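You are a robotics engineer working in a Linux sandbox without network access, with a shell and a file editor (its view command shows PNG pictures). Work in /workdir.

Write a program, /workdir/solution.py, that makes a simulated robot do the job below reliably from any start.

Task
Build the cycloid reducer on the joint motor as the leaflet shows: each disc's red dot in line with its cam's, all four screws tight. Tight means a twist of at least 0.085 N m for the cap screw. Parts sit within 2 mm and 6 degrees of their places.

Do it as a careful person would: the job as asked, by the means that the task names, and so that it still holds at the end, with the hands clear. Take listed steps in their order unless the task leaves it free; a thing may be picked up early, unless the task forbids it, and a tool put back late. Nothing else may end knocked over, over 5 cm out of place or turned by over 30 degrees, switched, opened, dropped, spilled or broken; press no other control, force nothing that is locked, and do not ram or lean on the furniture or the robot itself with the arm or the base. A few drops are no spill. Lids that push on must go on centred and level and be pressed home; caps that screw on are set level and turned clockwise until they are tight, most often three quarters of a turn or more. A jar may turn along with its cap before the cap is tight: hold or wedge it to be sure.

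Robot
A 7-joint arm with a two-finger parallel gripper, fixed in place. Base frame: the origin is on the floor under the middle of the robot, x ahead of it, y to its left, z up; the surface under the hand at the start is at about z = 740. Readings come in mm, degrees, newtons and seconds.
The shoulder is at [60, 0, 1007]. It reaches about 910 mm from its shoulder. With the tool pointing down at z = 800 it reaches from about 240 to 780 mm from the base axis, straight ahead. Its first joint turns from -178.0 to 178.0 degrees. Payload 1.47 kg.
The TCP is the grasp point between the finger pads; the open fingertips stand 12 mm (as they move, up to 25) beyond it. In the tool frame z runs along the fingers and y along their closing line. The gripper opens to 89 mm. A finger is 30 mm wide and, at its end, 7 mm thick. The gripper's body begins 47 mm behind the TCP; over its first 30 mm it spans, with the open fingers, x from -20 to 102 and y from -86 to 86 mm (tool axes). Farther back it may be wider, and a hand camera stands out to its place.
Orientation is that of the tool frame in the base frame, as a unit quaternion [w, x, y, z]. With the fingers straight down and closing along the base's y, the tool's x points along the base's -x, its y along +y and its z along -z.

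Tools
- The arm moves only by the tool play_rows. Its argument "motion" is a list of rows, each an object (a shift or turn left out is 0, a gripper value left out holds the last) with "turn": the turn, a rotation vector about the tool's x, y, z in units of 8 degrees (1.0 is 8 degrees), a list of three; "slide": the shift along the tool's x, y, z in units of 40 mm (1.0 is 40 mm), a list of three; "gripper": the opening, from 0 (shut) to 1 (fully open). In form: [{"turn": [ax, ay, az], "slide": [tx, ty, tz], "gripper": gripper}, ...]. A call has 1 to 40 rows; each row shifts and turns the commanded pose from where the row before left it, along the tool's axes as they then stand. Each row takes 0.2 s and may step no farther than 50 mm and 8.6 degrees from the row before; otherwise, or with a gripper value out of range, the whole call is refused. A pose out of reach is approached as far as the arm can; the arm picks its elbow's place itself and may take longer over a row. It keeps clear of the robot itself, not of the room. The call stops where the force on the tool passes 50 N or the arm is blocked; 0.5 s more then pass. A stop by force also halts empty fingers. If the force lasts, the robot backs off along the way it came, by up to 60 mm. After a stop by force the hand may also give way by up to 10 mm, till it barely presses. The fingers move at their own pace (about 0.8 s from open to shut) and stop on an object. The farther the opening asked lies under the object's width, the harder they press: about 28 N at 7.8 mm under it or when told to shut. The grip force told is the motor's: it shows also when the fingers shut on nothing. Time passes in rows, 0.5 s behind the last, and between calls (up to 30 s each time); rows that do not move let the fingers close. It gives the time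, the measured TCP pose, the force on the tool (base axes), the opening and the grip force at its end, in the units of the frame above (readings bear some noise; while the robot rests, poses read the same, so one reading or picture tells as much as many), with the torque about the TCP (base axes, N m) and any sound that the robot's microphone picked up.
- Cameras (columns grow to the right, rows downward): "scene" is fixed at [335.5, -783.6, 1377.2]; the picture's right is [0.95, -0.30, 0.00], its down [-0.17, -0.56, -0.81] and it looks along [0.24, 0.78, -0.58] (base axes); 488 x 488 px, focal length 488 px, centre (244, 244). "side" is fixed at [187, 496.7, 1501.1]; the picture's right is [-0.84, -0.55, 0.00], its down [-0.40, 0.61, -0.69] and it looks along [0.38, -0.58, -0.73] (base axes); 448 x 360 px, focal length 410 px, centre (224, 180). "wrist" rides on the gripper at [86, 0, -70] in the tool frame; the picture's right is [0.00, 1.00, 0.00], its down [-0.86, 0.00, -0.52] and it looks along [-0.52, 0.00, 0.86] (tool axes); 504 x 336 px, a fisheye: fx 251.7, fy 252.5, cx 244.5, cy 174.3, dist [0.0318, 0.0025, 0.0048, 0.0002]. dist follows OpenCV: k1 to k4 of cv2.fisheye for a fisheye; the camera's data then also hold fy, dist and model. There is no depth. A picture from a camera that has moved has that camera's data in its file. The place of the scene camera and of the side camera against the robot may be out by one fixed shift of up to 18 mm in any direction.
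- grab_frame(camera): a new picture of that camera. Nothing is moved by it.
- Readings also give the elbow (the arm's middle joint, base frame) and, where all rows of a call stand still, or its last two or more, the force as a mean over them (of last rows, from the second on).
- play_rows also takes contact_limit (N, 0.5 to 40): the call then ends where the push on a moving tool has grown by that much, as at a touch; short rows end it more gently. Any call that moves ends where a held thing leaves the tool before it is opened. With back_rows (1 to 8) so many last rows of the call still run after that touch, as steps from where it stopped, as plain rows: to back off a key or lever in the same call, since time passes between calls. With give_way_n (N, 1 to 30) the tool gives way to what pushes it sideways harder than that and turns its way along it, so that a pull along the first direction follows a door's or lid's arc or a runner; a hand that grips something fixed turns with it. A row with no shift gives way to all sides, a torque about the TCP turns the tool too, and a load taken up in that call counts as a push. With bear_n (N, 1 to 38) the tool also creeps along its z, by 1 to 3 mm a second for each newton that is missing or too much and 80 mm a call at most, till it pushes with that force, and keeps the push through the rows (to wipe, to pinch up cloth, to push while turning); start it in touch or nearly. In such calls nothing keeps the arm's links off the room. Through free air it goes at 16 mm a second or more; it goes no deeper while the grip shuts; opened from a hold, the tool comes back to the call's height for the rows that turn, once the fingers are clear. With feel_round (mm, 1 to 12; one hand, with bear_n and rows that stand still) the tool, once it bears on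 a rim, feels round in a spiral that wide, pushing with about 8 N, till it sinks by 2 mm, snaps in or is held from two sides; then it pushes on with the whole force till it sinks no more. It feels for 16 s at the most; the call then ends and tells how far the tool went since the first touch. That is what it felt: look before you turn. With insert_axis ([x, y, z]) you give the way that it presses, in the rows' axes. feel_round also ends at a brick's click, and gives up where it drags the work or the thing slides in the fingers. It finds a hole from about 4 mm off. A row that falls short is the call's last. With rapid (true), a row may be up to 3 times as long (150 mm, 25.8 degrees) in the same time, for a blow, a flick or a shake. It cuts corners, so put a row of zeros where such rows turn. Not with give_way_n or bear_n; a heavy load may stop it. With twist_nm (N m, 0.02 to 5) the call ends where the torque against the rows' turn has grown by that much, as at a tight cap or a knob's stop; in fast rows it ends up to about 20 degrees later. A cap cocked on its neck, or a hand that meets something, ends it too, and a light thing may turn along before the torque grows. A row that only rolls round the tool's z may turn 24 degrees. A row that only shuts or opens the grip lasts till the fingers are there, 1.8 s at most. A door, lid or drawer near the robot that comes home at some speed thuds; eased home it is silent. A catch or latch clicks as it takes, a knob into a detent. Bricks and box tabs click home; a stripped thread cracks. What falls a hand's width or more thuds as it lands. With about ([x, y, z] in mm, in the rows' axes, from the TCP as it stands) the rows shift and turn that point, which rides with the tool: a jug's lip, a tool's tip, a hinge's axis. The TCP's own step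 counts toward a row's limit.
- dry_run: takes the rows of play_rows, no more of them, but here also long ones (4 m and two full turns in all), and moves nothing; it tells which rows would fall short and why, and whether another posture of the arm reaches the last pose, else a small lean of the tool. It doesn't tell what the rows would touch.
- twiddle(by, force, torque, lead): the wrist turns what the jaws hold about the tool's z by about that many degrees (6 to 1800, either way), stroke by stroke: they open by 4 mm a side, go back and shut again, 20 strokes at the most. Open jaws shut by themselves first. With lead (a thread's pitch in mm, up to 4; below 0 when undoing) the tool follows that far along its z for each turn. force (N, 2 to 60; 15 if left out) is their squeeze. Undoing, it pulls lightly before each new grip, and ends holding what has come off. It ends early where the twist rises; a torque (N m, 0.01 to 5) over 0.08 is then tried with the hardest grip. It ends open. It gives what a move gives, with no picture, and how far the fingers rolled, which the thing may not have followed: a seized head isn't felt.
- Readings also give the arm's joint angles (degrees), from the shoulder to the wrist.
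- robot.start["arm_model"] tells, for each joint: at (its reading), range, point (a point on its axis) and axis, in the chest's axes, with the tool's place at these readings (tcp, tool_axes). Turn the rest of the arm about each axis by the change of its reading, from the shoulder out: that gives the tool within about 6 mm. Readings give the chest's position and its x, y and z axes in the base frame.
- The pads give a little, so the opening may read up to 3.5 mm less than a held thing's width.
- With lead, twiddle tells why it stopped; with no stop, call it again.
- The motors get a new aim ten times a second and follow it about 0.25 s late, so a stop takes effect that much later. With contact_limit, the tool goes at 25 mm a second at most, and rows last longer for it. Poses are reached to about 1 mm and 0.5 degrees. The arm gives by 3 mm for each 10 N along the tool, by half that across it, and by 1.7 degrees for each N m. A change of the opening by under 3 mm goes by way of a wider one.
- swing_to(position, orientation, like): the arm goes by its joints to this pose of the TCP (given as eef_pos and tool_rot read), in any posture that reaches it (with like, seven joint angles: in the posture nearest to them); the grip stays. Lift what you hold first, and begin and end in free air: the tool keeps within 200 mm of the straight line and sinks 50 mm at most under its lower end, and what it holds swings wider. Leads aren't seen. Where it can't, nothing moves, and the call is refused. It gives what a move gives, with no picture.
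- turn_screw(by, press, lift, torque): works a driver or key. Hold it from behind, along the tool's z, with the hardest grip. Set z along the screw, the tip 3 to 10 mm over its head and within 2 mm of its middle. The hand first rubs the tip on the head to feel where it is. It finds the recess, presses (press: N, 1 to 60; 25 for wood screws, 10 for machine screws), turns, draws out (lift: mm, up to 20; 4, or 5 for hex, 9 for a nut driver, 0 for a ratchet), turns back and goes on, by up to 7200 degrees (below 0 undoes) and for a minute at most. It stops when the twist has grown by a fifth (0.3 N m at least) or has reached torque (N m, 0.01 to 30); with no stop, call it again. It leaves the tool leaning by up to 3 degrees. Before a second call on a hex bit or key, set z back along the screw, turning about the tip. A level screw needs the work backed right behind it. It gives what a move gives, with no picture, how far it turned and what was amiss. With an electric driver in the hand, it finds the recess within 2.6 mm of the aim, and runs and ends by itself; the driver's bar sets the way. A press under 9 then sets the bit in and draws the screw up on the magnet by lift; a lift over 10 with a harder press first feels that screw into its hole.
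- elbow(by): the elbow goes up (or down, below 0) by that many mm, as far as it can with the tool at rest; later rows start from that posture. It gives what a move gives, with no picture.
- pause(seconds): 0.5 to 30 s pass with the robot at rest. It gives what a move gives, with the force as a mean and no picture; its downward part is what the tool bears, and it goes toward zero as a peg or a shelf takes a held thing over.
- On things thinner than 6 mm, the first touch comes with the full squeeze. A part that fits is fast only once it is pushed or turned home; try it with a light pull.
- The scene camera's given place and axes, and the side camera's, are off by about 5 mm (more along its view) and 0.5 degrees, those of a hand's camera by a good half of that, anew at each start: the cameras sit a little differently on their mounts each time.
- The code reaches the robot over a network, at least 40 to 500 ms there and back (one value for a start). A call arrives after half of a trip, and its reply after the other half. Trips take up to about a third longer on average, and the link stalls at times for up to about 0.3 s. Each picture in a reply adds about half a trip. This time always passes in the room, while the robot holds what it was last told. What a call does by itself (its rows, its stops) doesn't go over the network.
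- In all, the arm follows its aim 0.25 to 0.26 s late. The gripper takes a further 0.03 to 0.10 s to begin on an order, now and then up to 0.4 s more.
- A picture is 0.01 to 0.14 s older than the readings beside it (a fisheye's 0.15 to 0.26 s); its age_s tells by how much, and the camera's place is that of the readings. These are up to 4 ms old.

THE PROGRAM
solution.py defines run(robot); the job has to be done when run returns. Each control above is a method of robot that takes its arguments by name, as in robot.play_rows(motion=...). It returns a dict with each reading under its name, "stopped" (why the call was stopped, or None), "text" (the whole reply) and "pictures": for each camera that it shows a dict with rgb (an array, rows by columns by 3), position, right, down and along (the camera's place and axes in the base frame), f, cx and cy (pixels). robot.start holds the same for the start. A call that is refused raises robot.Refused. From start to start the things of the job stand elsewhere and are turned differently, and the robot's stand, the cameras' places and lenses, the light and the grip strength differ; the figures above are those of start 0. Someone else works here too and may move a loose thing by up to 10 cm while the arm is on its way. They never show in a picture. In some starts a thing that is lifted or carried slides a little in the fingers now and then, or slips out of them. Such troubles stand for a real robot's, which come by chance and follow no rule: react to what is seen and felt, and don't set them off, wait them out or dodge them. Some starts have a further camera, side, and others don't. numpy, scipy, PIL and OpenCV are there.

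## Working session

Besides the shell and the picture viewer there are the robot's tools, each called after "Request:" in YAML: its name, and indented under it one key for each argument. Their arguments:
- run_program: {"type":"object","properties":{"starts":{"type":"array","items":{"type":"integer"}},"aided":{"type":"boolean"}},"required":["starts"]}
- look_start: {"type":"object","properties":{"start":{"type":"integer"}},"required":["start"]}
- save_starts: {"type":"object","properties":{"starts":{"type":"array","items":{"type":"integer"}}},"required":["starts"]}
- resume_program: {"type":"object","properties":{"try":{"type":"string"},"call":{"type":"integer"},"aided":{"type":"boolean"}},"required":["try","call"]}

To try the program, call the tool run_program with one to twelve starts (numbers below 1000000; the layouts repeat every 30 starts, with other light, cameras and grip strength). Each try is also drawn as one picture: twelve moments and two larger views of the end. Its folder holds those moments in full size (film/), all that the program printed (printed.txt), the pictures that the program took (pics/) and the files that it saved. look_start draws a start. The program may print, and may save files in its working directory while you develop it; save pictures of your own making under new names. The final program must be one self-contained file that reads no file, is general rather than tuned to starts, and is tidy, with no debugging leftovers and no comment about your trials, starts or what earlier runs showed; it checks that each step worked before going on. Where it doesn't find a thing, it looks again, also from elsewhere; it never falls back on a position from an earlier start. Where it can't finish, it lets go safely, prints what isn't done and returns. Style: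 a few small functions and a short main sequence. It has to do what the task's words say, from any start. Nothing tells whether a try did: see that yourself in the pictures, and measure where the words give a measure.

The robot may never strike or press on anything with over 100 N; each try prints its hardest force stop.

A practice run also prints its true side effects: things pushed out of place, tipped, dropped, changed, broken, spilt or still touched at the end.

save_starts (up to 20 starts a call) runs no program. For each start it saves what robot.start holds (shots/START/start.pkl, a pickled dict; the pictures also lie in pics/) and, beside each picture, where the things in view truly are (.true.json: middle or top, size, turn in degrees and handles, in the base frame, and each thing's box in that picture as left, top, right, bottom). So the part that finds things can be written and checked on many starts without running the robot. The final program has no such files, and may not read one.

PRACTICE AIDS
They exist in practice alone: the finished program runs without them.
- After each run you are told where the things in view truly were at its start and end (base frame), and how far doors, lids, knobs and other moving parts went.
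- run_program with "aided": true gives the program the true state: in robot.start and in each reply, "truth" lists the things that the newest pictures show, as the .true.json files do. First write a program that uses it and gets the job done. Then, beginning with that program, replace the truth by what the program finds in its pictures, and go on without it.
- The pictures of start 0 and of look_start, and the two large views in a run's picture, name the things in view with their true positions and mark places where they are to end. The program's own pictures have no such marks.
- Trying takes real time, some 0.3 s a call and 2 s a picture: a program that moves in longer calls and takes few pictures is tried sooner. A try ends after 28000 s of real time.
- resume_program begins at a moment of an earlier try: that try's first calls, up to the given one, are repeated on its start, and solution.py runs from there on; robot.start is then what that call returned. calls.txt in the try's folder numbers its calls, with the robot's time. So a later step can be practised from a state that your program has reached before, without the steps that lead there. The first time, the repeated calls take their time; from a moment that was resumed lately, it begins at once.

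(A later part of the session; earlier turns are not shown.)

Request:
run_program:
  starts: [30,31,32,33,34,35,36,37,38,39,40,41]
  aided: true

```text
start 30: the program ran to its end; ended at 23 s after 21 calls; force stops 0; side effects: none; picture: runs/006_start30/film.png
truly, at the start (base frame, mm): brass cam middle [739.0, -217.0, 745.0], turned 78.0 degrees; cycloid disc middle [438.0, 200.0, 745.0], turned 35.0 degrees; black cam middle [743.0, -131.0, 745.0], turned 166.0 degrees; cycloid disc middle [681.0, 86.0, 745.0], turned 107.0 degrees; steel roller middle [795.0, 105.0, 762.0], turned 17.0 degrees; steel roller middle [724.0, -2.0, 762.0], turned 153.0 degrees; steel roller middle [425.0, -71.0, 762.0], turned -124.0 degrees; steel roller middle [487.0, -92.0, 762.0], turned 12.0 degrees; steel roller middle [484.0, -15.0, 762.0], turned 51.0 degrees; steel roller middle [454.0, -20.0, 762.0], turned 82.0 degrees; steel roller middle [737.0, -82.0, 762.0], turned -130.0 degrees; steel roller middle [766.0, 80.0, 762.0], turned -178.0 degrees; output flange middle [524.0, -180.0, 767.0], turned -176.0 degrees; ball bearing middle [673.0, -148.0, 745.0], turned -3.0 degrees; reducer cover middle [729.0, -311.0, 767.0], turned -161.0 degrees; cap screw middle [544.0, -367.0, 772.0], turned -90.0 degrees
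truly, at the end (base frame, mm): brass cam middle [739.0, -217.0, 745.0], turned 78.0 degrees; cycloid disc middle [438.0, 200.0, 745.0], turned 35.0 degrees; black cam middle [743.0, -131.0, 745.0], turned 166.0 degrees; cycloid disc middle [681.0, 86.0, 745.0], turned 107.0 degrees; steel roller middle [795.0, 105.0, 762.0], turned 17.0 degrees; steel roller middle [724.0, -2.0, 762.0], turned 153.0 degrees; steel roller middle [425.0, -71.0, 762.0], turned -124.0 degrees; steel roller middle [487.0, -92.0, 762.0], turned 12.0 degrees; steel roller middle [484.0, -15.0, 762.0], turned 51.0 degrees; steel roller middle [454.0, -20.0, 762.0], turned 82.0 degrees; steel roller middle [737.0, -82.0, 762.0], turned -130.0 degrees; steel roller middle [766.0, 80.0, 762.0], turned -178.0 degrees; output flange middle [524.0, -180.0, 767.0], turned -176.0 degrees; ball bearing middle [673.0, -148.0, 745.0], turned -3.0 degrees; reducer cover middle [729.0, -311.0, 767.0], turned -161.0 degrees; cap screw middle [544.0, -367.0, 772.0], turned -90.0 degrees
swing 3.5 [448.3, -97.5, 1059.2] [17.8, -34.7, -25.4, 136.1, -20.4, 57.3, 16.4] None
move [ 342.8 -282.8  960. ] -45 20 err [-0.74  2.24  0.  ] [0.14 0.02 0.27] t 5.4 None [-0.3, 0.3, -0.6] [-3.6, -34.3, -39.6, 148.9, -33.6, 42.6, 24.9]
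move [ 446.4 -103.5  960. ] -15 20 err [-0.47 -3.27  1.2 ] [-0.04 -0.21 -0.17] t 7.3 None [-0.2, -0.8, -0.7] [16.7, -30.7, -31.4, 149.3, -25.5, 39.4, 18.7]
move [446.4 103.5 960. ] 15 20 err [2.93 1.77 0.7 ] [ 0.19 -0.19 -0.03] t 9.2 None [0.2, -0.7, 0.3] [36.9, -27.6, -21.5, 149.4, -16.7, 37.2, 12.7]
move [342.8 282.8 960. ] 45 20 err [ 0.36 -1.54 -0.6 ] [-0.19  0.37 -0.12] t 11.0 None [0.7, 0.7, 0.3] [57.2, -26.9, -12.4, 150.0, -9.2, 37.0, 6.8]
move [550.3 411.4 960. ] 40 20 err [-0.87  3.22 -0.1 ] [ 0.25 -0.28  0.3 ] t 13.1 None [0.1, 0.3, 0.2] [53.8, 20.2, -15.3, 99.7, 8.0, 40.6, -5.0]
move [644.7 260.3 960. ] 24 20 err [ 1.43 -0.21  1.1 ] [-0.12 -0.05  0.01] t 15.1 None [0.8, -0.6, -0.6] [44.5, 21.2, -23.5, 99.1, 12.3, 41.7, -8.0]
move [693.8  89.1 960. ] 8 20 err [-2.77 -1.57 -1.  ] [-0.23  0.   -0.12] t 17.5 None [-0.1, -0.8, -0.5] [32.8, 21.3, -28.2, 100.3, 14.7, 41.4, -9.3]
move [693.8 -89.1 960. ] -8 20 err [ 0.63 -1.43 -2.1 ] [ 0.17  0.25 -0.12] t 19.2 None [1.0, 0.1, 0.7] [21.8, 23.6, -34.6, 98.7, 19.7, 42.9, -12.4]
move [ 644.7 -260.3  960. ] -24 20 err [-0.47 -1.79  2.6 ] [ 0.08 -0.27 -0.  ] t 20.9 None [0.5, 0.1, -0.2] [11.0, 24.6, -41.0, 98.8, 23.8, 43.7, -15.1]
move [ 550.3 -411.4  960. ] -40 20 err [-0.37  1.28  1.4 ] [-0.09  0.07  0.2 ] t 23.3 None [0.0, 0.2, 0.4] [-1.7, 25.7, -44.8, 98.9, 26.1, 44.3, -16.7]

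start 31: the program ran to its end; ended at 26 s after 21 calls; force stops 0; side effects: none; picture: runs/006_start31/film.png
truly, at the start (base frame, mm): brass cam middle [175.0, 600.0, 745.0], turned 102.0 degrees; cycloid disc middle [232.0, 267.0, 745.0], turned -40.0 degrees; black cam middle [282.0, 680.0, 745.0], turned 156.0 degrees; cycloid disc middle [-32.0, 533.0, 745.0], turned 120.0 degrees; steel roller middle [359.0, 556.0, 762.0], turned -152.0 degrees; steel roller middle [332.0, 250.0, 762.0], turned 133.0 degrees; steel roller middle [279.0, 316.0, 762.0], turned -149.0 degrees; steel roller middle [109.0, 398.0, 762.0], turned -28.0 degrees; steel roller middle [222.0, 634.0, 762.0], turned 170.0 degrees; steel roller middle [251.0, 438.0, 762.0], turned -81.0 degrees; steel roller middle [109.0, 634.0, 762.0], turned -17.0 degrees; steel roller middle [484.0, 421.0, 762.0], turned -155.0 degrees; output flange middle [607.0, 65.0, 767.0], turned -16.0 degrees; ball bearing middle [425.0, 494.0, 745.0], turned 97.0 degrees; reducer cover middle [533.0, 312.0, 767.0], turned -44.0 degrees; cap screw middle [503.0, 125.0, 772.0], turned -45.0 degrees
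truly, at the end (base frame, mm): brass cam middle [175.0, 600.0, 745.0], turned 102.0 degrees; cycloid disc middle [232.0, 267.0, 745.0], turned -40.0 degrees; black cam middle [282.0, 680.0, 745.0], turned 156.0 degrees; cycloid disc middle [-32.0, 533.0, 745.0], turned 120.0 degrees; steel roller middle [359.0, 556.0, 762.0], turned -152.0 degrees; steel roller middle [332.0, 250.0, 762.0], turned 133.0 degrees; steel roller middle [279.0, 316.0, 762.0], turned -149.0 degrees; steel roller middle [109.0, 398.0, 762.0], turned -28.0 degrees; steel roller middle [222.0, 634.0, 762.0], turned 170.0 degrees; steel roller middle [251.0, 438.0, 762.0], turned -81.0 degrees; steel roller middle [109.0, 634.0, 762.0], turned -17.0 degrees; steel roller middle [484.0, 421.0, 762.0], turned -155.0 degrees; output flange middle [607.0, 65.0, 767.0], turned -16.0 degrees; ball bearing middle [425.0, 494.0, 745.0], turned 97.0 degrees; reducer cover middle [533.0, 312.0, 767.0], turned -44.0 degrees; cap screw middle [503.0, 125.0, 772.0], turned -45.0 degrees
swing 3.2 [459.6, 20.7, 1059.6] [-32.5, -35.8, 28.1, 136.0, 23.1, 58.1, -18.6] None
move [460.   0. 960.] 0 20 err [1.1 0.1 0.4] [-0.3  -0.17 -0.29] t 4.8 None [0.1, 0.1, 0.0] [-32.2, -30.6, 31.6, 149.3, 25.1, 39.1, -18.3]
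move [406.4 200.  960. ] 30 20 err [-0.51 -0.2   0.7 ] [ 0.1  -0.01  0.15] t 7.0 None [0.2, -1.0, 0.3] [-12.0, -34.3, 40.2, 148.5, 34.3, 42.8, -25.7]
move [260.  346.4 960. ] 60 20 err [-2.6  -0.51  0.3 ] [-0.03 -0.07 -0.22] t 9.2 None [-0.2, 0.1, 0.3] [9.4, -39.5, 47.7, 147.9, 42.5, 47.0, -31.0]
move [ 60. 400. 960.] 90 20 err [ 0.3  0.1 -1.1] [0.03 0.12 0.27] t 11.5 None [-0.6, -0.4, 0.0] [38.6, -39.0, 48.0, 147.7, 43.0, 46.8, -32.2]
move [115.8 637.6 960. ] 85 20 err [ 1.42 -1.66  0.4 ] [-0.12 -0.11  0.04] t 14.1 None [-0.1, 0.6, 0.2] [-47.0, -32.1, 121.3, 98.0, 37.7, 48.3, -23.3]
move [289.4 597.5 960. ] 69 20 err [ 1.24 -0.19  0.1 ] [ 0.33  0.11 -0.16] t 16.3 None [-1.0, 0.2, 0.3] [-61.7, -34.0, 118.9, 97.5, 41.1, 49.3, -24.9]
move [445.2 511.1 960. ] 53 20 err [-1.96  1.27  2.1 ] [-0.35 -0.    0.14] t 18.5 None [0.4, 0.9, 0.4] [-75.3, -36.6, 115.1, 96.6, 44.0, 51.8, -26.2]
move [571.1 385.2 960. ] 37 20 err [ 0.37 -0.06 -0.1 ] [-0.13  0.04 -0.07] t 20.9 None [0.2, -0.5, -0.2] [-90.8, -37.9, 113.6, 96.6, 46.2, 52.4, -27.3]
move [657.5 229.4 960. ] 21 20 err [ 1.01 -0.66 -2.3 ] [ 0.15 -0.01  0.09] t 23.1 None [-0.7, 0.2, 0.1] [-105.7, -39.9, 111.2, 96.7, 49.5, 53.5, -29.2]
move [697.6  55.8 960. ] 5 20 err [-0.96  0.82 -0.3 ] [0.02 0.06 0.13] t 25.3 None [0.1, 0.1, 0.4] [-120.6, -40.9, 109.5, 96.6, 50.6, 54.6, -29.7]

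start 32: the program ran to its end; ended at 24 s after 21 calls; force stops 0; side effects: none; picture: runs/006_start32/film.png
truly, at the start (base frame, mm): brass cam middle [550.0, 217.0, 745.0], turned 31.0 degrees; cycloid disc middle [343.0, 713.0, 745.0], turned 24.0 degrees; black cam middle [281.0, 204.0, 745.0], turned -57.0 degrees; cycloid disc middle [479.0, 546.0, 745.0], turned 7.0 degrees; steel roller middle [495.0, 359.0, 762.0], turned -43.0 degrees; steel roller middle [239.0, 380.0, 762.0], turned -149.0 degrees; steel roller middle [541.0, 433.0, 762.0], turned -40.0 degrees; steel roller middle [297.0, 344.0, 762.0], turned 119.0 degrees; steel roller middle [498.0, 463.0, 762.0], turned 121.0 degrees; steel roller middle [501.0, 298.0, 762.0], turned -134.0 degrees; steel roller middle [583.0, 495.0, 762.0], turned 8.0 degrees; steel roller middle [550.0, 579.0, 762.0], turned -177.0 degrees; output flange middle [571.0, 276.0, 767.0], turned -88.0 degrees; ball bearing middle [352.0, 201.0, 745.0], turned 6.0 degrees; reducer cover middle [506.0, 74.0, 767.0], turned 3.0 degrees; cap screw middle [344.0, 33.0, 772.0], turned -90.0 degrees
truly, at the end (base frame, mm): brass cam middle [550.0, 217.0, 745.0], turned 31.0 degrees; cycloid disc middle [343.0, 713.0, 745.0], turned 24.0 degrees; black cam middle [281.0, 204.0, 745.0], turned -57.0 degrees; cycloid disc middle [479.0, 546.0, 745.0], turned 7.0 degrees; steel roller middle [495.0, 359.0, 762.0], turned -43.0 degrees; steel roller middle [239.0, 380.0, 762.0], turned -149.0 degrees; steel roller middle [541.0, 433.0, 762.0], turned -40.0 degrees; steel roller middle [297.0, 344.0, 762.0], turned 119.0 degrees; steel roller middle [498.0, 463.0, 762.0], turned 121.0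 degrees; steel roller middle [501.0, 298.0, 762.0], turned -134.0 degrees; steel roller middle [583.0, 495.0, 762.0], turned 8.0 degrees; steel roller middle [550.0, 579.0, 762.0], turned -177.0 degrees; output flange middle [571.0, 276.0, 767.0], turned -88.0 degrees; ball bearing middle [352.0, 201.0, 745.0], turned 6.0 degrees; reducer cover middle [506.0, 74.0, 767.0], turned 3.0 degrees; cap screw middle [344.0, 33.0, 772.0], turned -90.0 degrees
swing 3.9 [459.0, -29.2, 1059.5] [-39.0, -35.6, 27.6, 136.0, 22.5, 57.9, -18.0] None
move [460.   0. 960.] 0 20 err [-0.8  0.2 -0.4] [-0.36 -0.28  0.05] t 5.2 None [-0.3, 0.0, -0.3] [-33.7, -31.4, 33.0, 149.6, 26.9, 39.5, -20.0]
move [406.4 200.  960. ] 30 20 err [-1.31  2.4   1.6 ] [ 0.02  0.11 -0.22] t 7.5 None [0.4, -0.5, 0.8] [-12.3, -34.5, 40.8, 148.3, 34.4, 43.2, -25.1]
move [260.  346.4 960. ] 60 20 err [-1.   -3.51  1.4 ] [0.18 0.16 0.09] t 9.4 None [1.1, 0.9, 0.9] [8.9, -40.1, 47.3, 148.1, 43.3, 47.8, -32.4]
move [ 60. 400. 960.] 90 20 err [ 2.2  1.3 -3.1] [-0.21 -0.23 -0.12] t 11.3 None [0.8, -0.5, -0.1] [37.2, -39.1, 49.3, 147.4, 43.4, 46.8, -32.4]
move [115.8 637.6 960. ] 85 20 err [-3.48 -0.36  2.1 ] [0.22 0.02 0.15] t 13.7 None [-0.2, 0.1, -0.3] [41.6, 28.5, 52.1, 98.5, -32.0, 45.9, 20.0]
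move [289.4 597.5 960. ] 69 20 err [0.54 1.71 0.2 ] [-0.    0.16 -0.08] t 15.6 None [-0.6, -0.8, 1.0] [29.8, 27.1, 46.3, 98.0, -27.6, 44.9, 17.2]
move [445.2 511.1 960. ] 53 20 err [ 3.14 -2.03 -1.2 ] [ 0.08 -0.05  0.08] t 17.5 None [1.2, -0.8, 0.9] [16.2, 25.4, 42.5, 99.0, -24.7, 43.5, 15.0]
move [571.1 385.2 960. ] 37 20 err [-0.03  0.34  2.1 ] [ 0.05 -0.14 -0.07] t 19.9 None [-0.3, -0.5, -0.3] [5.6, 23.4, 36.5, 98.9, -20.4, 43.1, 13.1]
move [657.5 229.4 960. ] 21 20 err [ 2.11 -0.46  0.5 ] [-0.25  0.15  0.15] t 22.4 None [0.4, 0.9, -1.0] [-6.9, 23.0, 32.1, 98.5, -18.0, 42.9, 11.1]
move [697.6  55.8 960. ] 5 20 err [0.04 2.22 0.8 ] [ 0.28  0.3  -0.06] t 24.1 None [-0.5, 0.2, -1.1] [-16.8, 21.5, 25.2, 99.0, -13.3, 42.2, 8.8]

start 33: the program ran to its end; ended at 22 s after 21 calls; force stops 0; side effects: none; picture: runs/006_start33/film.png
truly, at the start (base frame, mm): brass cam middle [311.0, 683.0, 745.0], turned 114.0 degrees; cycloid disc middle [413.0, 563.0, 745.0], turned -114.0 degrees; black cam middle [403.0, 743.0, 745.0], turned 37.0 degrees; cycloid disc middle [172.0, 706.0, 745.0], turned 79.0 degrees; steel roller middle [429.0, 282.0, 762.0], turned -144.0 degrees; steel roller middle [389.0, 336.0, 762.0], turned 179.0 degrees; steel roller middle [401.0, 268.0, 762.0], turned -121.0 degrees; steel roller middle [329.0, 346.0, 762.0], turned -146.0 degrees; steel roller middle [343.0, 306.0, 762.0], turned 132.0 degrees; steel roller middle [337.0, 650.0, 762.0], turned -69.0 degrees; steel roller middle [491.0, 325.0, 762.0], turned 162.0 degrees; steel roller middle [245.0, 618.0, 762.0], turned -123.0 degrees; output flange middle [479.0, 214.0, 767.0], turned 74.0 degrees; ball bearing middle [602.0, 519.0, 745.0], turned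 87.0 degrees; reducer cover middle [600.0, 350.0, 767.0], turned 111.0 degrees; cap screw middle [609.0, 161.0, 772.0], turned -45.0 degrees
truly, at the end (base frame, mm): brass cam middle [311.0, 683.0, 745.0], turned 114.0 degrees; cycloid disc middle [413.0, 563.0, 745.0], turned -114.0 degrees; black cam middle [403.0, 743.0, 745.0], turned 37.0 degrees; cycloid disc middle [172.0, 706.0, 745.0], turned 79.0 degrees; steel roller middle [429.0, 282.0, 762.0], turned -144.0 degrees; steel roller middle [389.0, 336.0, 762.0], turned 179.0 degrees; steel roller middle [401.0, 268.0, 762.0], turned -121.0 degrees; steel roller middle [329.0, 346.0, 762.0], turned -146.0 degrees; steel roller middle [343.0, 306.0, 762.0], turned 132.0 degrees; steel roller middle [337.0, 650.0, 762.0], turned -69.0 degrees; steel roller middle [491.0, 325.0, 762.0], turned 162.0 degrees; steel roller middle [245.0, 618.0, 762.0], turned -123.0 degrees; output flange middle [479.0, 214.0, 767.0], turned 74.0 degrees; ball bearing middle [602.0, 519.0, 745.0], turned 87.0 degrees; reducer cover middle [600.0, 350.0, 767.0], turned 111.0 degrees; cap screw middle [609.0, 161.0, 772.0], turned -45.0 degrees
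swing 3.1 [453.8, 68.0, 1059.5] [-25.5, -36.1, 27.9, 136.3, 23.0, 57.8, -18.5] None
move [460.   0. 960.] 0 20 err [-0.3  0.4  0. ] [0.   0.08 0.  ] t 4.5 None [-0.8, -0.3, -0.1] [-29.4, -29.9, 28.9, 149.5, 23.2, 38.9, -17.2]
move [406.4 200.  960. ] 30 20 err [0.59 0.4  0.4 ] [-0.06 -0.03 -0.25] t 6.4 None [-0.2, -0.5, 1.1] [-10.3, -33.3, 38.8, 148.6, 32.3, 41.9, -23.9]
move [260.  346.4 960. ] 60 20 err [-1.9   0.09 -1.1 ] [-0.06  0.12  0.12] t 8.3 None [0.3, 0.2, 0.0] [11.2, -37.7, 46.2, 148.0, 40.6, 45.7, -30.1]
move [ 60. 400. 960.] 90 20 err [-0.3 -1.  -0.7] [ 0.11 -0.09  0.07] t 10.2 None [0.2, 0.9, -0.8] [38.9, -39.3, 47.9, 147.8, 42.7, 46.8, -31.7]
move [115.8 637.6 960. ] 85 20 err [ 0.22 -0.96  0.1 ] [-0.18 -0.01 -0.03] t 12.6 None [0.4, -0.4, -0.6] [41.0, 29.3, 52.8, 98.1, -33.0, 46.6, 20.4]
move [289.4 597.5 960. ] 69 20 err [0.54 0.41 0.3 ] [ 0.31  0.1  -0.07] t 14.5 None [0.9, 0.1, 0.8] [27.6, 27.6, 49.0, 98.5, -29.6, 44.9, 18.5]
move [445.2 511.1 960. ] 53 20 err [-0.46  0.97  0.1 ] [-0.03 -0.1   0.06] t 16.4 None [-0.4, 0.5, -0.3] [16.3, 25.6, 43.1, 98.6, -25.4, 44.0, 16.0]
move [571.1 385.2 960. ] 37 20 err [0.97 0.44 0.9 ] [ 0.03 -0.15  0.04] t 18.2 None [-0.1, 0.5, 0.7] [3.4, 24.4, 39.1, 98.7, -22.5, 43.3, 14.2]
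move [657.5 229.4 960. ] 21 20 err [-0.99  0.64  0.1 ] [-0.1   0.19 -0.07] t 20.0 None [-0.3, -0.6, 0.3] [-7.1, 22.7, 32.5, 99.1, -18.0, 42.7, 11.6]
move [697.6  55.8 960. ] 5 20 err [ 0.94 -1.68  0.6 ] [-0.1   0.28  0.11] t 21.7 None [-0.5, 0.3, -0.5] [-19.2, 22.0, 27.7, 98.8, -14.9, 42.5, 9.2]

start 34: the program ran to its end; ended at 25 s after 21 calls; force stops 0; side effects: none; picture: runs/006_start34/film.png
truly, at the start (base frame, mm): brass cam middle [439.0, 204.0, 745.0], turned -11.0 degrees; cycloid disc middle [636.0, 144.0, 745.0], turned -166.0 degrees; black cam middle [527.0, 12.0, 745.0], turned 7.0 degrees; cycloid disc middle [457.0, -45.0, 745.0], turned 26.0 degrees; steel roller middle [502.0, 235.0, 766.0], turned 91.0 degrees; steel roller middle [756.0, 164.0, 762.0], turned 25.0 degrees; steel roller middle [605.0, 306.0, 762.0], turned 123.0 degrees; steel roller middle [626.0, 40.0, 762.0], turned 121.0 degrees; steel roller middle [463.0, 267.0, 762.0], turned 107.0 degrees; steel roller middle [678.0, 260.0, 762.0], turned -108.0 degrees; steel roller middle [599.0, 258.0, 762.0], turned 95.0 degrees; steel roller middle [702.0, 73.0, 762.0], turned 114.0 degrees; output flange middle [552.0, -219.0, 767.0], turned -73.0 degrees; ball bearing middle [444.0, -240.0, 745.0], turned 34.0 degrees; reducer cover middle [678.0, -213.0, 767.0], turned 32.0 degrees; cap screw middle [544.0, -367.0, 772.0], turned -90.0 degrees
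truly, at the end (base frame, mm): brass cam middle [439.0, 204.0, 745.0], turned -11.0 degrees; cycloid disc middle [636.0, 144.0, 745.0], turned -166.0 degrees; black cam middle [527.0, 12.0, 745.0], turned 7.0 degrees; cycloid disc middle [457.0, -45.0, 745.0], turned 26.0 degrees; steel roller middle [502.0, 235.0, 766.0], turned 91.0 degrees; steel roller middle [756.0, 164.0, 762.0], turned 25.0 degrees; steel roller middle [605.0, 306.0, 762.0], turned 123.0 degrees; steel roller middle [626.0, 40.0, 762.0], turned 121.0 degrees; steel roller middle [463.0, 267.0, 762.0], turned 107.0 degrees; steel roller middle [678.0, 260.0, 762.0], turned -108.0 degrees; steel roller middle [599.0, 258.0, 762.0], turned 95.0 degrees; steel roller middle [702.0, 73.0, 762.0], turned 114.0 degrees; output flange middle [552.0, -219.0, 767.0], turned -73.0 degrees; ball bearing middle [444.0, -240.0, 745.0], turned 34.0 degrees; reducer cover middle [678.0, -213.0, 767.0], turned 32.0 degrees; cap screw middle [544.0, -367.0, 772.0], turned -90.0 degrees
swing 4.1 [438.6, -126.6, 1060.1] [-46.4, -34.3, 22.4, 136.7, 17.9, 56.3, -14.4] None
move [ 342.8 -282.8  960. ] -45 20 err [-0.84 -0.96 -0.1 ] [ 0.11  0.13 -0.01] t 6.0 None [0.0, 1.0, 0.6] [-62.1, -27.3, 16.7, 149.9, 13.1, 37.0, -10.0]
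move [ 446.4 -103.5  960. ] -15 20 err [ 0.53 -2.07 -0.7 ] [-0.11  0.27 -0.07] t 8.2 None [-0.3, -0.1, -0.4] [-42.6, -28.8, 26.9, 149.3, 21.0, 38.4, -15.8]
move [446.4 103.5 960. ] 15 20 err [2.03 2.57 2.8 ] [ 0.05  0.02 -0.05] t 10.3 None [-0.7, 0.2, 0.7] [-21.4, -31.6, 35.4, 148.3, 28.7, 40.9, -21.0]
move [342.8 282.8 960. ] 45 20 err [-2.14  1.76 -4.2 ] [ 0.05 -0.31  0.13] t 12.3 None [0.4, 0.0, 0.1] [0.4, -35.5, 43.4, 149.0, 37.3, 42.7, -27.4]
move [550.3 411.4 960. ] 40 20 err [-0.17 -2.38 -0.3 ] [-0.16 -0.03 -0.03] t 14.6 None [-0.2, -0.8, -1.1] [-3.2, 28.4, 51.3, 98.6, -31.5, 45.8, 19.5]
move [644.7 260.3 960. ] 24 20 err [ 1.03 -1.51 -0.9 ] [0.19 0.13 0.07] t 16.4 None [1.3, 0.3, 0.2] [-16.2, 27.2, 47.3, 98.5, -28.2, 44.8, 17.3]
move [693.8  89.1 960. ] 8 20 err [ 0.03 -0.27  0.7 ] [-0.02  0.02  0.04] t 18.5 None [0.2, 0.7, 0.1] [-26.9, 24.7, 40.6, 98.8, -23.3, 43.6, 14.6]
move [693.8 -89.1 960. ] -8 20 err [ 0.83 -2.63  0.8 ] [ 0.04  0.01 -0.15] t 20.3 None [0.4, -0.1, 0.2] [-39.0, 23.5, 35.6, 98.8, -19.9, 42.9, 12.4]
move [ 644.7 -260.3  960. ] -24 20 err [-0.47  4.31  0.9 ] [-0.13  0.03  0.19] t 22.1 None [0.4, -0.2, 0.5] [-50.3, 21.7, 30.5, 99.9, -16.5, 42.0, 10.7]
move [ 550.3 -411.4  960. ] -40 20 err [-0.97 -0.82  0.1 ] [ 0.05 -0.01 -0.03] t 24.3 None [0.4, 0.3, 0.2] [-62.5, 21.4, 25.6, 99.4, -13.7, 41.7, 8.7]

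start 35: the program ran to its end; ended at 30 s after 21 calls; force stops 0; side effects: none; picture: runs/006_start35/film.png
truly, at the start (base frame, mm): brass cam middle [748.0, -187.0, 745.0], turned 179.0 degrees; cycloid disc middle [518.0, -21.0, 745.0], turned 179.0 degrees; black cam middle [804.0, -163.0, 745.0], turned -161.0 degrees; cycloid disc middle [747.0, 32.0, 745.0], turned 123.0 degrees; steel roller middle [604.0, 258.0, 746.0], turned -179.0 degrees; steel roller middle [665.0, 299.0, 762.0], turned 9.0 degrees; steel roller middle [483.0, 32.0, 762.0], turned -93.0 degrees; steel roller middle [499.0, -106.0, 762.0], turned 16.0 degrees; steel roller middle [667.0, 15.0, 762.0], turned -97.0 degrees; steel roller middle [641.0, 346.0, 762.0], turned 167.0 degrees; steel roller middle [743.0, 325.0, 762.0], turned 66.0 degrees; steel roller middle [494.0, 291.0, 762.0], turned 77.0 degrees; output flange middle [787.0, -339.0, 767.0], turned 66.0 degrees; ball bearing middle [787.0, -72.0, 745.0], turned 52.0 degrees; reducer cover middle [510.0, -457.0, 767.0], turned 168.0 degrees; cap screw middle [594.0, -367.0, 772.0], turned -90.0 degrees
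truly, at the end (base frame, mm): brass cam middle [748.0, -187.0, 745.0], turned 179.0 degrees; cycloid disc middle [518.0, -21.0, 745.0], turned 179.0 degrees; black cam middle [804.0, -163.0, 745.0], turned -161.0 degrees; cycloid disc middle [747.0, 32.0, 745.0], turned 123.0 degrees; steel roller middle [604.0, 258.0, 746.0], turned -179.0 degrees; steel roller middle [665.0, 299.0, 762.0], turned 9.0 degrees; steel roller middle [483.0, 32.0, 762.0], turned -93.0 degrees; steel roller middle [499.0, -106.0, 762.0], turned 16.0 degrees; steel roller middle [667.0, 15.0, 762.0], turned -97.0 degrees; steel roller middle [641.0, 346.0, 762.0], turned 167.0 degrees; steel roller middle [743.0, 325.0, 762.0], turned 66.0 degrees; steel roller middle [494.0, 291.0, 762.0], turned 77.0 degrees; output flange middle [787.0, -339.0, 767.0], turned 66.0 degrees; ball bearing middle [787.0, -72.0, 745.0], turned 52.0 degrees; reducer cover middle [510.0, -457.0, 767.0], turned 168.0 degrees; cap screw middle [594.0, -367.0, 772.0], turned -90.0 degrees
swing 3.5 [459.8, -2.8, 1059.8] [-35.1, -35.7, 27.6, 136.0, 22.1, 57.9, -17.6] None
move [ 342.8 -282.8  960. ] -45 20 err [ 0.96  0.14 -2.9 ] [ 0.01 -0.07  0.11] t 6.2 None [-0.1, 0.5, 0.5] [-61.6, -27.1, 16.6, 150.3, 12.9, 36.3, -9.6]
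move [ 446.4 -103.5  960. ] -15 20 err [-0.77  3.23  4.7 ] [-0.16  0.03  0.03] t 8.9 None [-0.1, 0.3, -0.2] [-41.6, -30.1, 26.4, 149.4, 20.9, 39.4, -15.2]
move [446.4 103.5 960. ] 15 20 err [-0.27 -3.73  0.2 ] [0.12 0.14 0.09] t 11.4 None [0.1, -0.8, 1.3] [-20.9, -31.8, 34.2, 149.1, 28.8, 40.8, -22.1]
move [342.8 282.8 960. ] 45 20 err [-2.94  0.36 -1.7 ] [ 0.1  -0.03 -0.09] t 14.0 None [-0.1, 0.3, 0.7] [0.7, -35.9, 42.8, 148.9, 37.1, 43.4, -27.0]
move [550.3 411.4 960. ] 40 20 err [ 3.43 -3.88 -1.3 ] [-0.22 -0.19 -0.02] t 16.8 None [0.1, -0.5, -0.5] [-3.1, 28.7, 50.9, 98.3, -31.7, 45.8, 19.2]
move [644.7 260.3 960. ] 24 20 err [0.73 0.89 3.  ] [ 0.32 -0.07  0.2 ] t 19.1 None [-0.7, -0.4, -0.3] [-16.4, 27.1, 47.7, 98.2, -28.2, 45.0, 17.4]
move [693.8  89.1 960. ] 8 20 err [-1.07  1.43  0.3 ] [ 0.01  0.15 -0.2 ] t 21.6 None [0.7, 0.9, 0.2] [-26.9, 24.6, 40.8, 99.0, -23.5, 43.6, 15.3]
move [693.8 -89.1 960. ] -8 20 err [ 1.93 -1.53 -0.7 ] [-0.04  0.04  0.31] t 24.1 None [1.3, 0.3, -0.2] [-39.0, 23.9, 35.8, 98.6, -20.2, 42.9, 12.3]
move [ 644.7 -260.3  960. ] -24 20 err [-2.97  1.11  1.4 ] [ 0.05 -0.03 -0.25] t 26.7 None [-0.3, 0.2, 0.6] [-51.7, 21.7, 31.6, 100.1, -17.0, 42.0, 11.1]
move [ 550.3 -411.4  960. ] -40 20 err [-0.27  0.18 -0.5 ] [-0.26 -0.13  0.05] t 29.1 None [0.1, 0.4, -0.6] [-60.7, 21.0, 23.6, 99.8, -12.8, 41.2, 8.1]

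start 36: the program ran to its end; ended at 30 s after 21 calls; force stops 0; side effects: none; picture: runs/006_start36/film.png
truly, at the start (base frame, mm): brass cam middle [264.0, 279.0, 745.0], turned -38.0 degrees; cycloid disc middle [-15.0, 605.0, 745.0], turned 6.0 degrees; black cam middle [528.0, 293.0, 745.0], turned -59.0 degrees; cycloid disc middle [211.0, 571.0, 745.0], turned -138.0 degrees; steel roller middle [259.0, 510.0, 762.0], turned 155.0 degrees; steel roller middle [244.0, 344.0, 762.0], turned 76.0 degrees; steel roller middle [455.0, 325.0, 762.0], turned 159.0 degrees; steel roller middle [303.0, 484.0, 762.0], turned -63.0 degrees; steel roller middle [314.0, 719.0, 762.0], turned -67.0 degrees; steel roller middle [278.0, 317.0, 762.0], turned -152.0 degrees; steel roller middle [267.0, 650.0, 762.0], turned 29.0 degrees; steel roller middle [370.0, 461.0, 762.0], turned 175.0 degrees; output flange middle [340.0, 234.0, 767.0], turned 4.0 degrees; ball bearing middle [412.0, 295.0, 745.0], turned -145.0 degrees; reducer cover middle [492.0, 409.0, 767.0], turned -58.0 degrees; cap screw middle [503.0, 125.0, 772.0], turned -45.0 degrees
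truly, at the end (base frame, mm): brass cam middle [264.0, 279.0, 745.0], turned -38.0 degrees; cycloid disc middle [-15.0, 605.0, 745.0], turned 6.0 degrees; black cam middle [528.0, 293.0, 745.0], turned -59.0 degrees; cycloid disc middle [211.0, 571.0, 745.0], turned -138.0 degrees; steel roller middle [259.0, 510.0, 762.0], turned 155.0 degrees; steel roller middle [244.0, 344.0, 762.0], turned 76.0 degrees; steel roller middle [455.0, 325.0, 762.0], turned 159.0 degrees; steel roller middle [303.0, 484.0, 762.0], turned -63.0 degrees; steel roller middle [314.0, 719.0, 762.0], turned -67.0 degrees; steel roller middle [278.0, 317.0, 762.0], turned -152.0 degrees; steel roller middle [267.0, 650.0, 762.0], turned 29.0 degrees; steel roller middle [370.0, 461.0, 762.0], turned 175.0 degrees; output flange middle [340.0, 234.0, 767.0], turned 4.0 degrees; ball bearing middle [412.0, 295.0, 745.0], turned -145.0 degrees; reducer cover middle [492.0, 409.0, 767.0], turned -58.0 degrees; cap screw middle [503.0, 125.0, 772.0], turned -45.0 degrees
swing 3.0 [295.6, 322.7, 1059.7] [21.0, -35.3, 26.2, 136.3, 21.1, 57.4, -16.9] None
move [460.   0. 960.] 0 20 err [-0.4  3.1 -2. ] [0.07 0.08 0.25] t 6.0 None [0.5, -0.1, -0.2] [-11.3, -26.8, 11.7, 150.4, 9.2, 36.2, -6.7]
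move [406.4 200.  960. ] 30 20 err [-1.11 -3.8   3.8 ] [-0.23 -0.19 -0.4 ] t 8.6 None [0.0, 0.2, 0.5] [7.5, -29.4, 21.8, 150.0, 17.2, 38.3, -12.8]
move [260.  346.4 960. ] 60 20 err [ 1.7   5.49 -1.7 ] [ 0.28 -0.07  0.23] t 11.2 None [1.0, -0.1, 0.0] [28.3, -29.0, 31.2, 148.8, 24.9, 38.2, -18.5]
move [ 60. 400. 960.] 90 20 err [-0.6 -4.3 -0.3] [-0.37 -0.09  0.07] t 13.8 None [-0.3, -0.4, 0.7] [48.9, -34.6, 39.5, 149.0, 33.5, 43.1, -24.9]
move [115.8 637.6 960. ] 85 20 err [-0.18  0.24  0.7 ] [ 0.15  0.32 -0.13] t 16.7 None [0.3, -0.4, 0.4] [44.0, 27.4, 48.5, 98.4, -28.9, 45.0, 18.1]
move [289.4 597.5 960. ] 69 20 err [ 3.44 -3.69  3.4 ] [-0.14 -0.07 -0.03] t 19.3 None [0.0, 0.3, 0.9] [31.8, 24.7, 42.9, 99.0, -24.3, 44.2, 14.8]
move [445.2 511.1 960. ] 53 20 err [-0.16  5.97 -3.2 ] [ 0.05 -0.16 -0.2 ] t 21.8 None [-0.5, -0.6, 1.2] [22.4, 24.6, 36.1, 98.3, -21.6, 42.6, 14.1]
move [571.1 385.2 960. ] 37 20 err [-1.53 -3.36  2.4 ] [0.05 0.08 0.22] t 24.6 None [-0.1, -0.2, -0.5] [9.9, 21.5, 30.7, 99.9, -15.8, 42.2, 9.7]
move [657.5 229.4 960. ] 21 20 err [-0.29 -0.26 -3.1 ] [-0.   -0.04  0.29] t 26.9 None [0.1, 0.5, -0.8] [-2.2, 21.6, 26.4, 99.9, -14.3, 41.2, 8.8]
move [697.6  55.8 960. ] 5 20 err [-3.56 -2.38 -0.5 ] [ 0.29 -0.04 -0.06] t 29.3 None [-0.5, 0.4, 0.3] [-12.4, 19.8, 19.4, 100.7, -9.4, 40.7, 6.0]

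start 37: the program ran to its end; ended at 30 s after 21 calls; force stops 0; side effects: none; picture: runs/006_start37/film.png
truly, at the start (base frame, mm): brass cam middle [384.0, 160.0, 745.0], turned -94.0 degrees; cycloid disc middle [637.0, -161.0, 745.0], turned -33.0 degrees; black cam middle [538.0, -277.0, 745.0], turned 76.0 degrees; cycloid disc middle [400.0, 296.0, 745.0], turned 121.0 degrees; steel roller middle [597.0, 16.0, 746.0], turned 167.0 degrees; steel roller middle [582.0, 56.0, 746.0], turned 16.0 degrees; steel roller middle [379.0, 46.0, 762.0], turned 77.0 degrees; steel roller middle [491.0, 264.0, 762.0], turned -59.0 degrees; steel roller middle [573.0, 309.0, 762.0], turned 79.0 degrees; steel roller middle [640.0, 94.0, 762.0], turned 7.0 degrees; steel roller middle [576.0, 212.0, 762.0], turned -146.0 degrees; steel roller middle [658.0, 138.0, 762.0], turned -148.0 degrees; output flange middle [416.0, -220.0, 767.0], turned -146.0 degrees; ball bearing middle [433.0, -451.0, 745.0], turned 25.0 degrees; reducer cover middle [414.0, -56.0, 767.0], turned 4.0 degrees; cap screw middle [494.0, -367.0, 772.0], turned -90.0 degrees
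truly, at the end (base frame, mm): brass cam middle [384.0, 160.0, 745.0], turned -94.0 degrees; cycloid disc middle [637.0, -161.0, 745.0], turned -33.0 degrees; black cam middle [538.0, -277.0, 745.0], turned 76.0 degrees; cycloid disc middle [400.0, 296.0, 745.0], turned 121.0 degrees; steel roller middle [597.0, 16.0, 746.0], turned 167.0 degrees; steel roller middle [582.0, 56.0, 746.0], turned 16.0 degrees; steel roller middle [379.0, 46.0, 762.0], turned 77.0 degrees; steel roller middle [491.0, 264.0, 762.0], turned -59.0 degrees; steel roller middle [573.0, 309.0, 762.0], turned 79.0 degrees; steel roller middle [640.0, 94.0, 762.0], turned 7.0 degrees; steel roller middle [576.0, 212.0, 762.0], turned -146.0 degrees; steel roller middle [658.0, 138.0, 762.0], turned -148.0 degrees; output flange middle [416.0, -220.0, 767.0], turned -146.0 degrees; ball bearing middle [433.0, -451.0, 745.0], turned 25.0 degrees; reducer cover middle [414.0, -56.0, 767.0], turned 4.0 degrees; cap screw middle [494.0, -367.0, 772.0], turned -90.0 degrees
swing 3.6 [420.0, -174.3, 1059.9] [5.9, -35.0, -25.5, 136.3, -20.1, 57.1, 16.1] None
move [ 342.8 -282.8  960. ] -45 20 err [-1.84 -0.06  0.5 ] [-0.38  0.07 -0.22] t 5.5 None [0.3, -1.0, 0.6] [-7.9, -32.7, -36.0, 149.2, -30.7, 41.1, 22.8]
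move [ 446.4 -103.5  960. ] -15 20 err [ 0.63 -0.07 -1.8 ] [0.31 0.1  0.12] t 8.1 None [0.1, 0.4, -0.2] [13.4, -29.2, -27.9, 149.5, -21.8, 38.4, 16.2]
move [446.4 103.5 960. ] 15 20 err [-0.37 -0.53  1.6 ] [-0.4  -0.04 -0.13] t 10.9 None [-0.4, 0.9, 0.3] [31.5, -27.6, -16.2, 150.0, -13.4, 37.3, 10.1]
move [342.8 282.8 960. ] 45 20 err [-0.34 -0.74  0.3 ] [ 0.2   0.02 -0.07] t 13.7 None [-0.7, 0.2, 0.3] [52.0, -26.9, -7.1, 150.5, -5.4, 36.1, 4.0]
move [550.3 411.4 960. ] 40 20 err [-0.17  1.22  1.1 ] [0.02 0.02 0.26] t 16.5 None [-0.6, -0.2, -0.6] [51.5, 20.1, -13.0, 99.3, 7.0, 41.2, -4.6]
move [644.7 260.3 960. ] 24 20 err [-0.07  0.29 -0.2 ] [ 0.01 -0.14  0.03] t 19.0 None [0.3, 0.1, -0.4] [40.1, 20.4, -18.2, 99.7, 9.6, 41.0, -6.1]
move [693.8  89.1 960. ] 8 20 err [-2.47  0.73 -0.4 ] [ 0.24 -0.19 -0.04] t 22.2 None [-0.6, -0.2, -0.5] [28.5, 20.5, -23.2, 100.3, 12.3, 41.0, -7.8]
move [693.8 -89.1 960. ] -8 20 err [ 3.13 -1.43  0.5 ] [ 0.06  0.26 -0.14] t 24.6 None [0.0, 0.2, 1.5] [18.2, 23.1, -30.5, 98.0, 17.0, 43.1, -10.6]
move [ 644.7 -260.3  960. ] -24 20 err [-0.77 -0.29  0.4 ] [-0.18 -0.08  0.31] t 27.0 None [0.5, 0.1, 0.5] [8.0, 23.5, -37.0, 99.3, 20.8, 42.7, -13.5]
move [ 550.3 -411.4  960. ] -40 20 err [-0.27  0.38  0.2 ] [-0.09  0.16 -0.28] t 29.6 None [0.9, -0.3, 0.2] [-4.4, 24.9, -41.4, 98.9, 23.5, 43.6, -14.5]

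start 38: the program ran to its end; ended at 25 s after 21 calls; force stops 0; side effects: none; picture: runs/006_start38/film.png
truly, at the start (base frame, mm): brass cam middle [781.0, -93.0, 745.0], turned 150.0 degrees; cycloid disc middle [646.0, 174.0, 745.0], turned -28.0 degrees; black cam middle [711.0, 30.0, 745.0], turned 24.0 degrees; cycloid disc middle [799.0, 249.0, 745.0], turned -179.0 degrees; steel roller middle [446.0, 223.0, 762.0], turned 85.0 degrees; steel roller middle [587.0, 256.0, 762.0], turned -172.0 degrees; steel roller middle [451.0, -143.0, 762.0], turned -153.0 degrees; steel roller middle [710.0, -58.0, 762.0], turned -160.0 degrees; steel roller middle [437.0, 72.0, 762.0], turned -164.0 degrees; steel roller middle [426.0, 104.0, 762.0], turned -15.0 degrees; steel roller middle [746.0, 42.0, 762.0], turned 11.0 degrees; steel roller middle [440.0, 176.0, 762.0], turned -155.0 degrees; output flange middle [486.0, -93.0, 767.0], turned 0.0 degrees; ball bearing middle [487.0, -2.0, 745.0], turned 12.0 degrees; reducer cover middle [701.0, -202.0, 767.0], turned -14.0 degrees; cap screw middle [544.0, -367.0, 772.0], turned -90.0 degrees
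truly, at the end (base frame, mm): brass cam middle [781.0, -93.0, 745.0], turned 150.0 degrees; cycloid disc middle [646.0, 174.0, 745.0], turned -28.0 degrees; black cam middle [711.0, 30.0, 745.0], turned 24.0 degrees; cycloid disc middle [799.0, 249.0, 745.0], turned -179.0 degrees; steel roller middle [446.0, 223.0, 762.0], turned 85.0 degrees; steel roller middle [587.0, 256.0, 762.0], turned -172.0 degrees; steel roller middle [451.0, -143.0, 762.0], turned -153.0 degrees; steel roller middle [710.0, -58.0, 762.0], turned -160.0 degrees; steel roller middle [437.0, 72.0, 762.0], turned -164.0 degrees; steel roller middle [426.0, 104.0, 762.0], turned -15.0 degrees; steel roller middle [746.0, 42.0, 762.0], turned 11.0 degrees; steel roller middle [440.0, 176.0, 762.0], turned -155.0 degrees; output flange middle [486.0, -93.0, 767.0], turned 0.0 degrees; ball bearing middle [487.0, -2.0, 745.0], turned 12.0 degrees; reducer cover middle [701.0, -202.0, 767.0], turned -14.0 degrees; cap screw middle [544.0, -367.0, 772.0], turned -90.0 degrees
swing 3.3 [397.3, 215.5, 1059.9] [0.5, -35.0, 25.6, 136.3, 20.4, 57.1, -16.3] None
move [ 342.8 -282.8  960. ] -45 20 err [ 2.36 -1.36 -0.9 ] [-0.02 -0.04  0.36] t 6.5 None [0.5, 0.2, 0.0] [-46.4, -25.7, 1.4, 150.0, 1.2, 35.7, -1.2]
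move [ 446.4 -103.5  960. ] -15 20 err [0.33 0.03 0.4 ] [-0.2   0.15 -0.33] t 8.6 None [-0.1, 0.0, -0.5] [-26.0, -26.7, 11.0, 150.1, 8.0, 36.6, -5.5]
move [446.4 103.5 960. ] 15 20 err [-0.97  1.57 -0.3 ] [ 0.24 -0.3  -0.26] t 10.7 None [-0.8, -0.3, 0.4] [-6.5, -28.5, 21.5, 150.3, 17.4, 37.1, -12.5]
move [342.8 282.8 960. ] 45 20 err [-2.64 -0.94  1.2 ] [0.01 0.04 0.27] t 12.8 None [-0.6, 0.2, 1.1] [14.6, -30.8, 29.7, 149.7, 24.5, 39.6, -18.4]
move [550.3 411.4 960. ] 40 20 err [ 2.43 -1.08  0.  ] [-0.21  0.06  0.12] t 15.2 None [-0.8, -1.0, 0.3] [10.5, 23.4, 33.9, 98.6, -19.0, 43.0, 11.7]
move [644.7 260.3 960. ] 24 20 err [-0.77 -0.71 -2.4 ] [ 0.31  0.29 -0.15] t 17.1 None [-0.3, 0.5, -0.2] [-2.0, 22.1, 29.7, 99.6, -15.7, 41.9, 10.1]
move [693.8  89.1 960. ] 8 20 err [0.33 0.13 3.1 ] [-0.05 -0.1   0.26] t 19.1 None [-0.8, -0.2, -0.7] [-11.8, 20.8, 22.6, 99.3, -11.9, 41.7, 7.3]
move [693.8 -89.1 960. ] -8 20 err [-0.87  0.07 -0.7 ] [ 0.04  0.01 -0.15] t 21.1 None [0.4, 0.3, -0.2] [-21.4, 20.0, 15.1, 99.9, -7.9, 40.8, 5.2]
move [ 644.7 -260.3  960. ] -24 20 err [-1.77  0.81  0.2 ] [-0.14 -0.11  0.06] t 23.0 None [-0.3, 0.5, -0.8] [-33.4, 19.5, 10.6, 100.2, -5.6, 40.7, 3.5]
move [ 550.3 -411.4  960. ] -40 20 err [-0.47 -1.62 -1.5 ] [-0.2  -0.03 -0.06] t 25.0 None [0.2, 0.3, 0.8] [-42.8, 19.8, 3.0, 99.7, -1.7, 40.4, 0.9]

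start 39: the program ran to its end; ended at 25 s after 21 calls; force stops 0; side effects: none; picture: runs/006_start39/film.png
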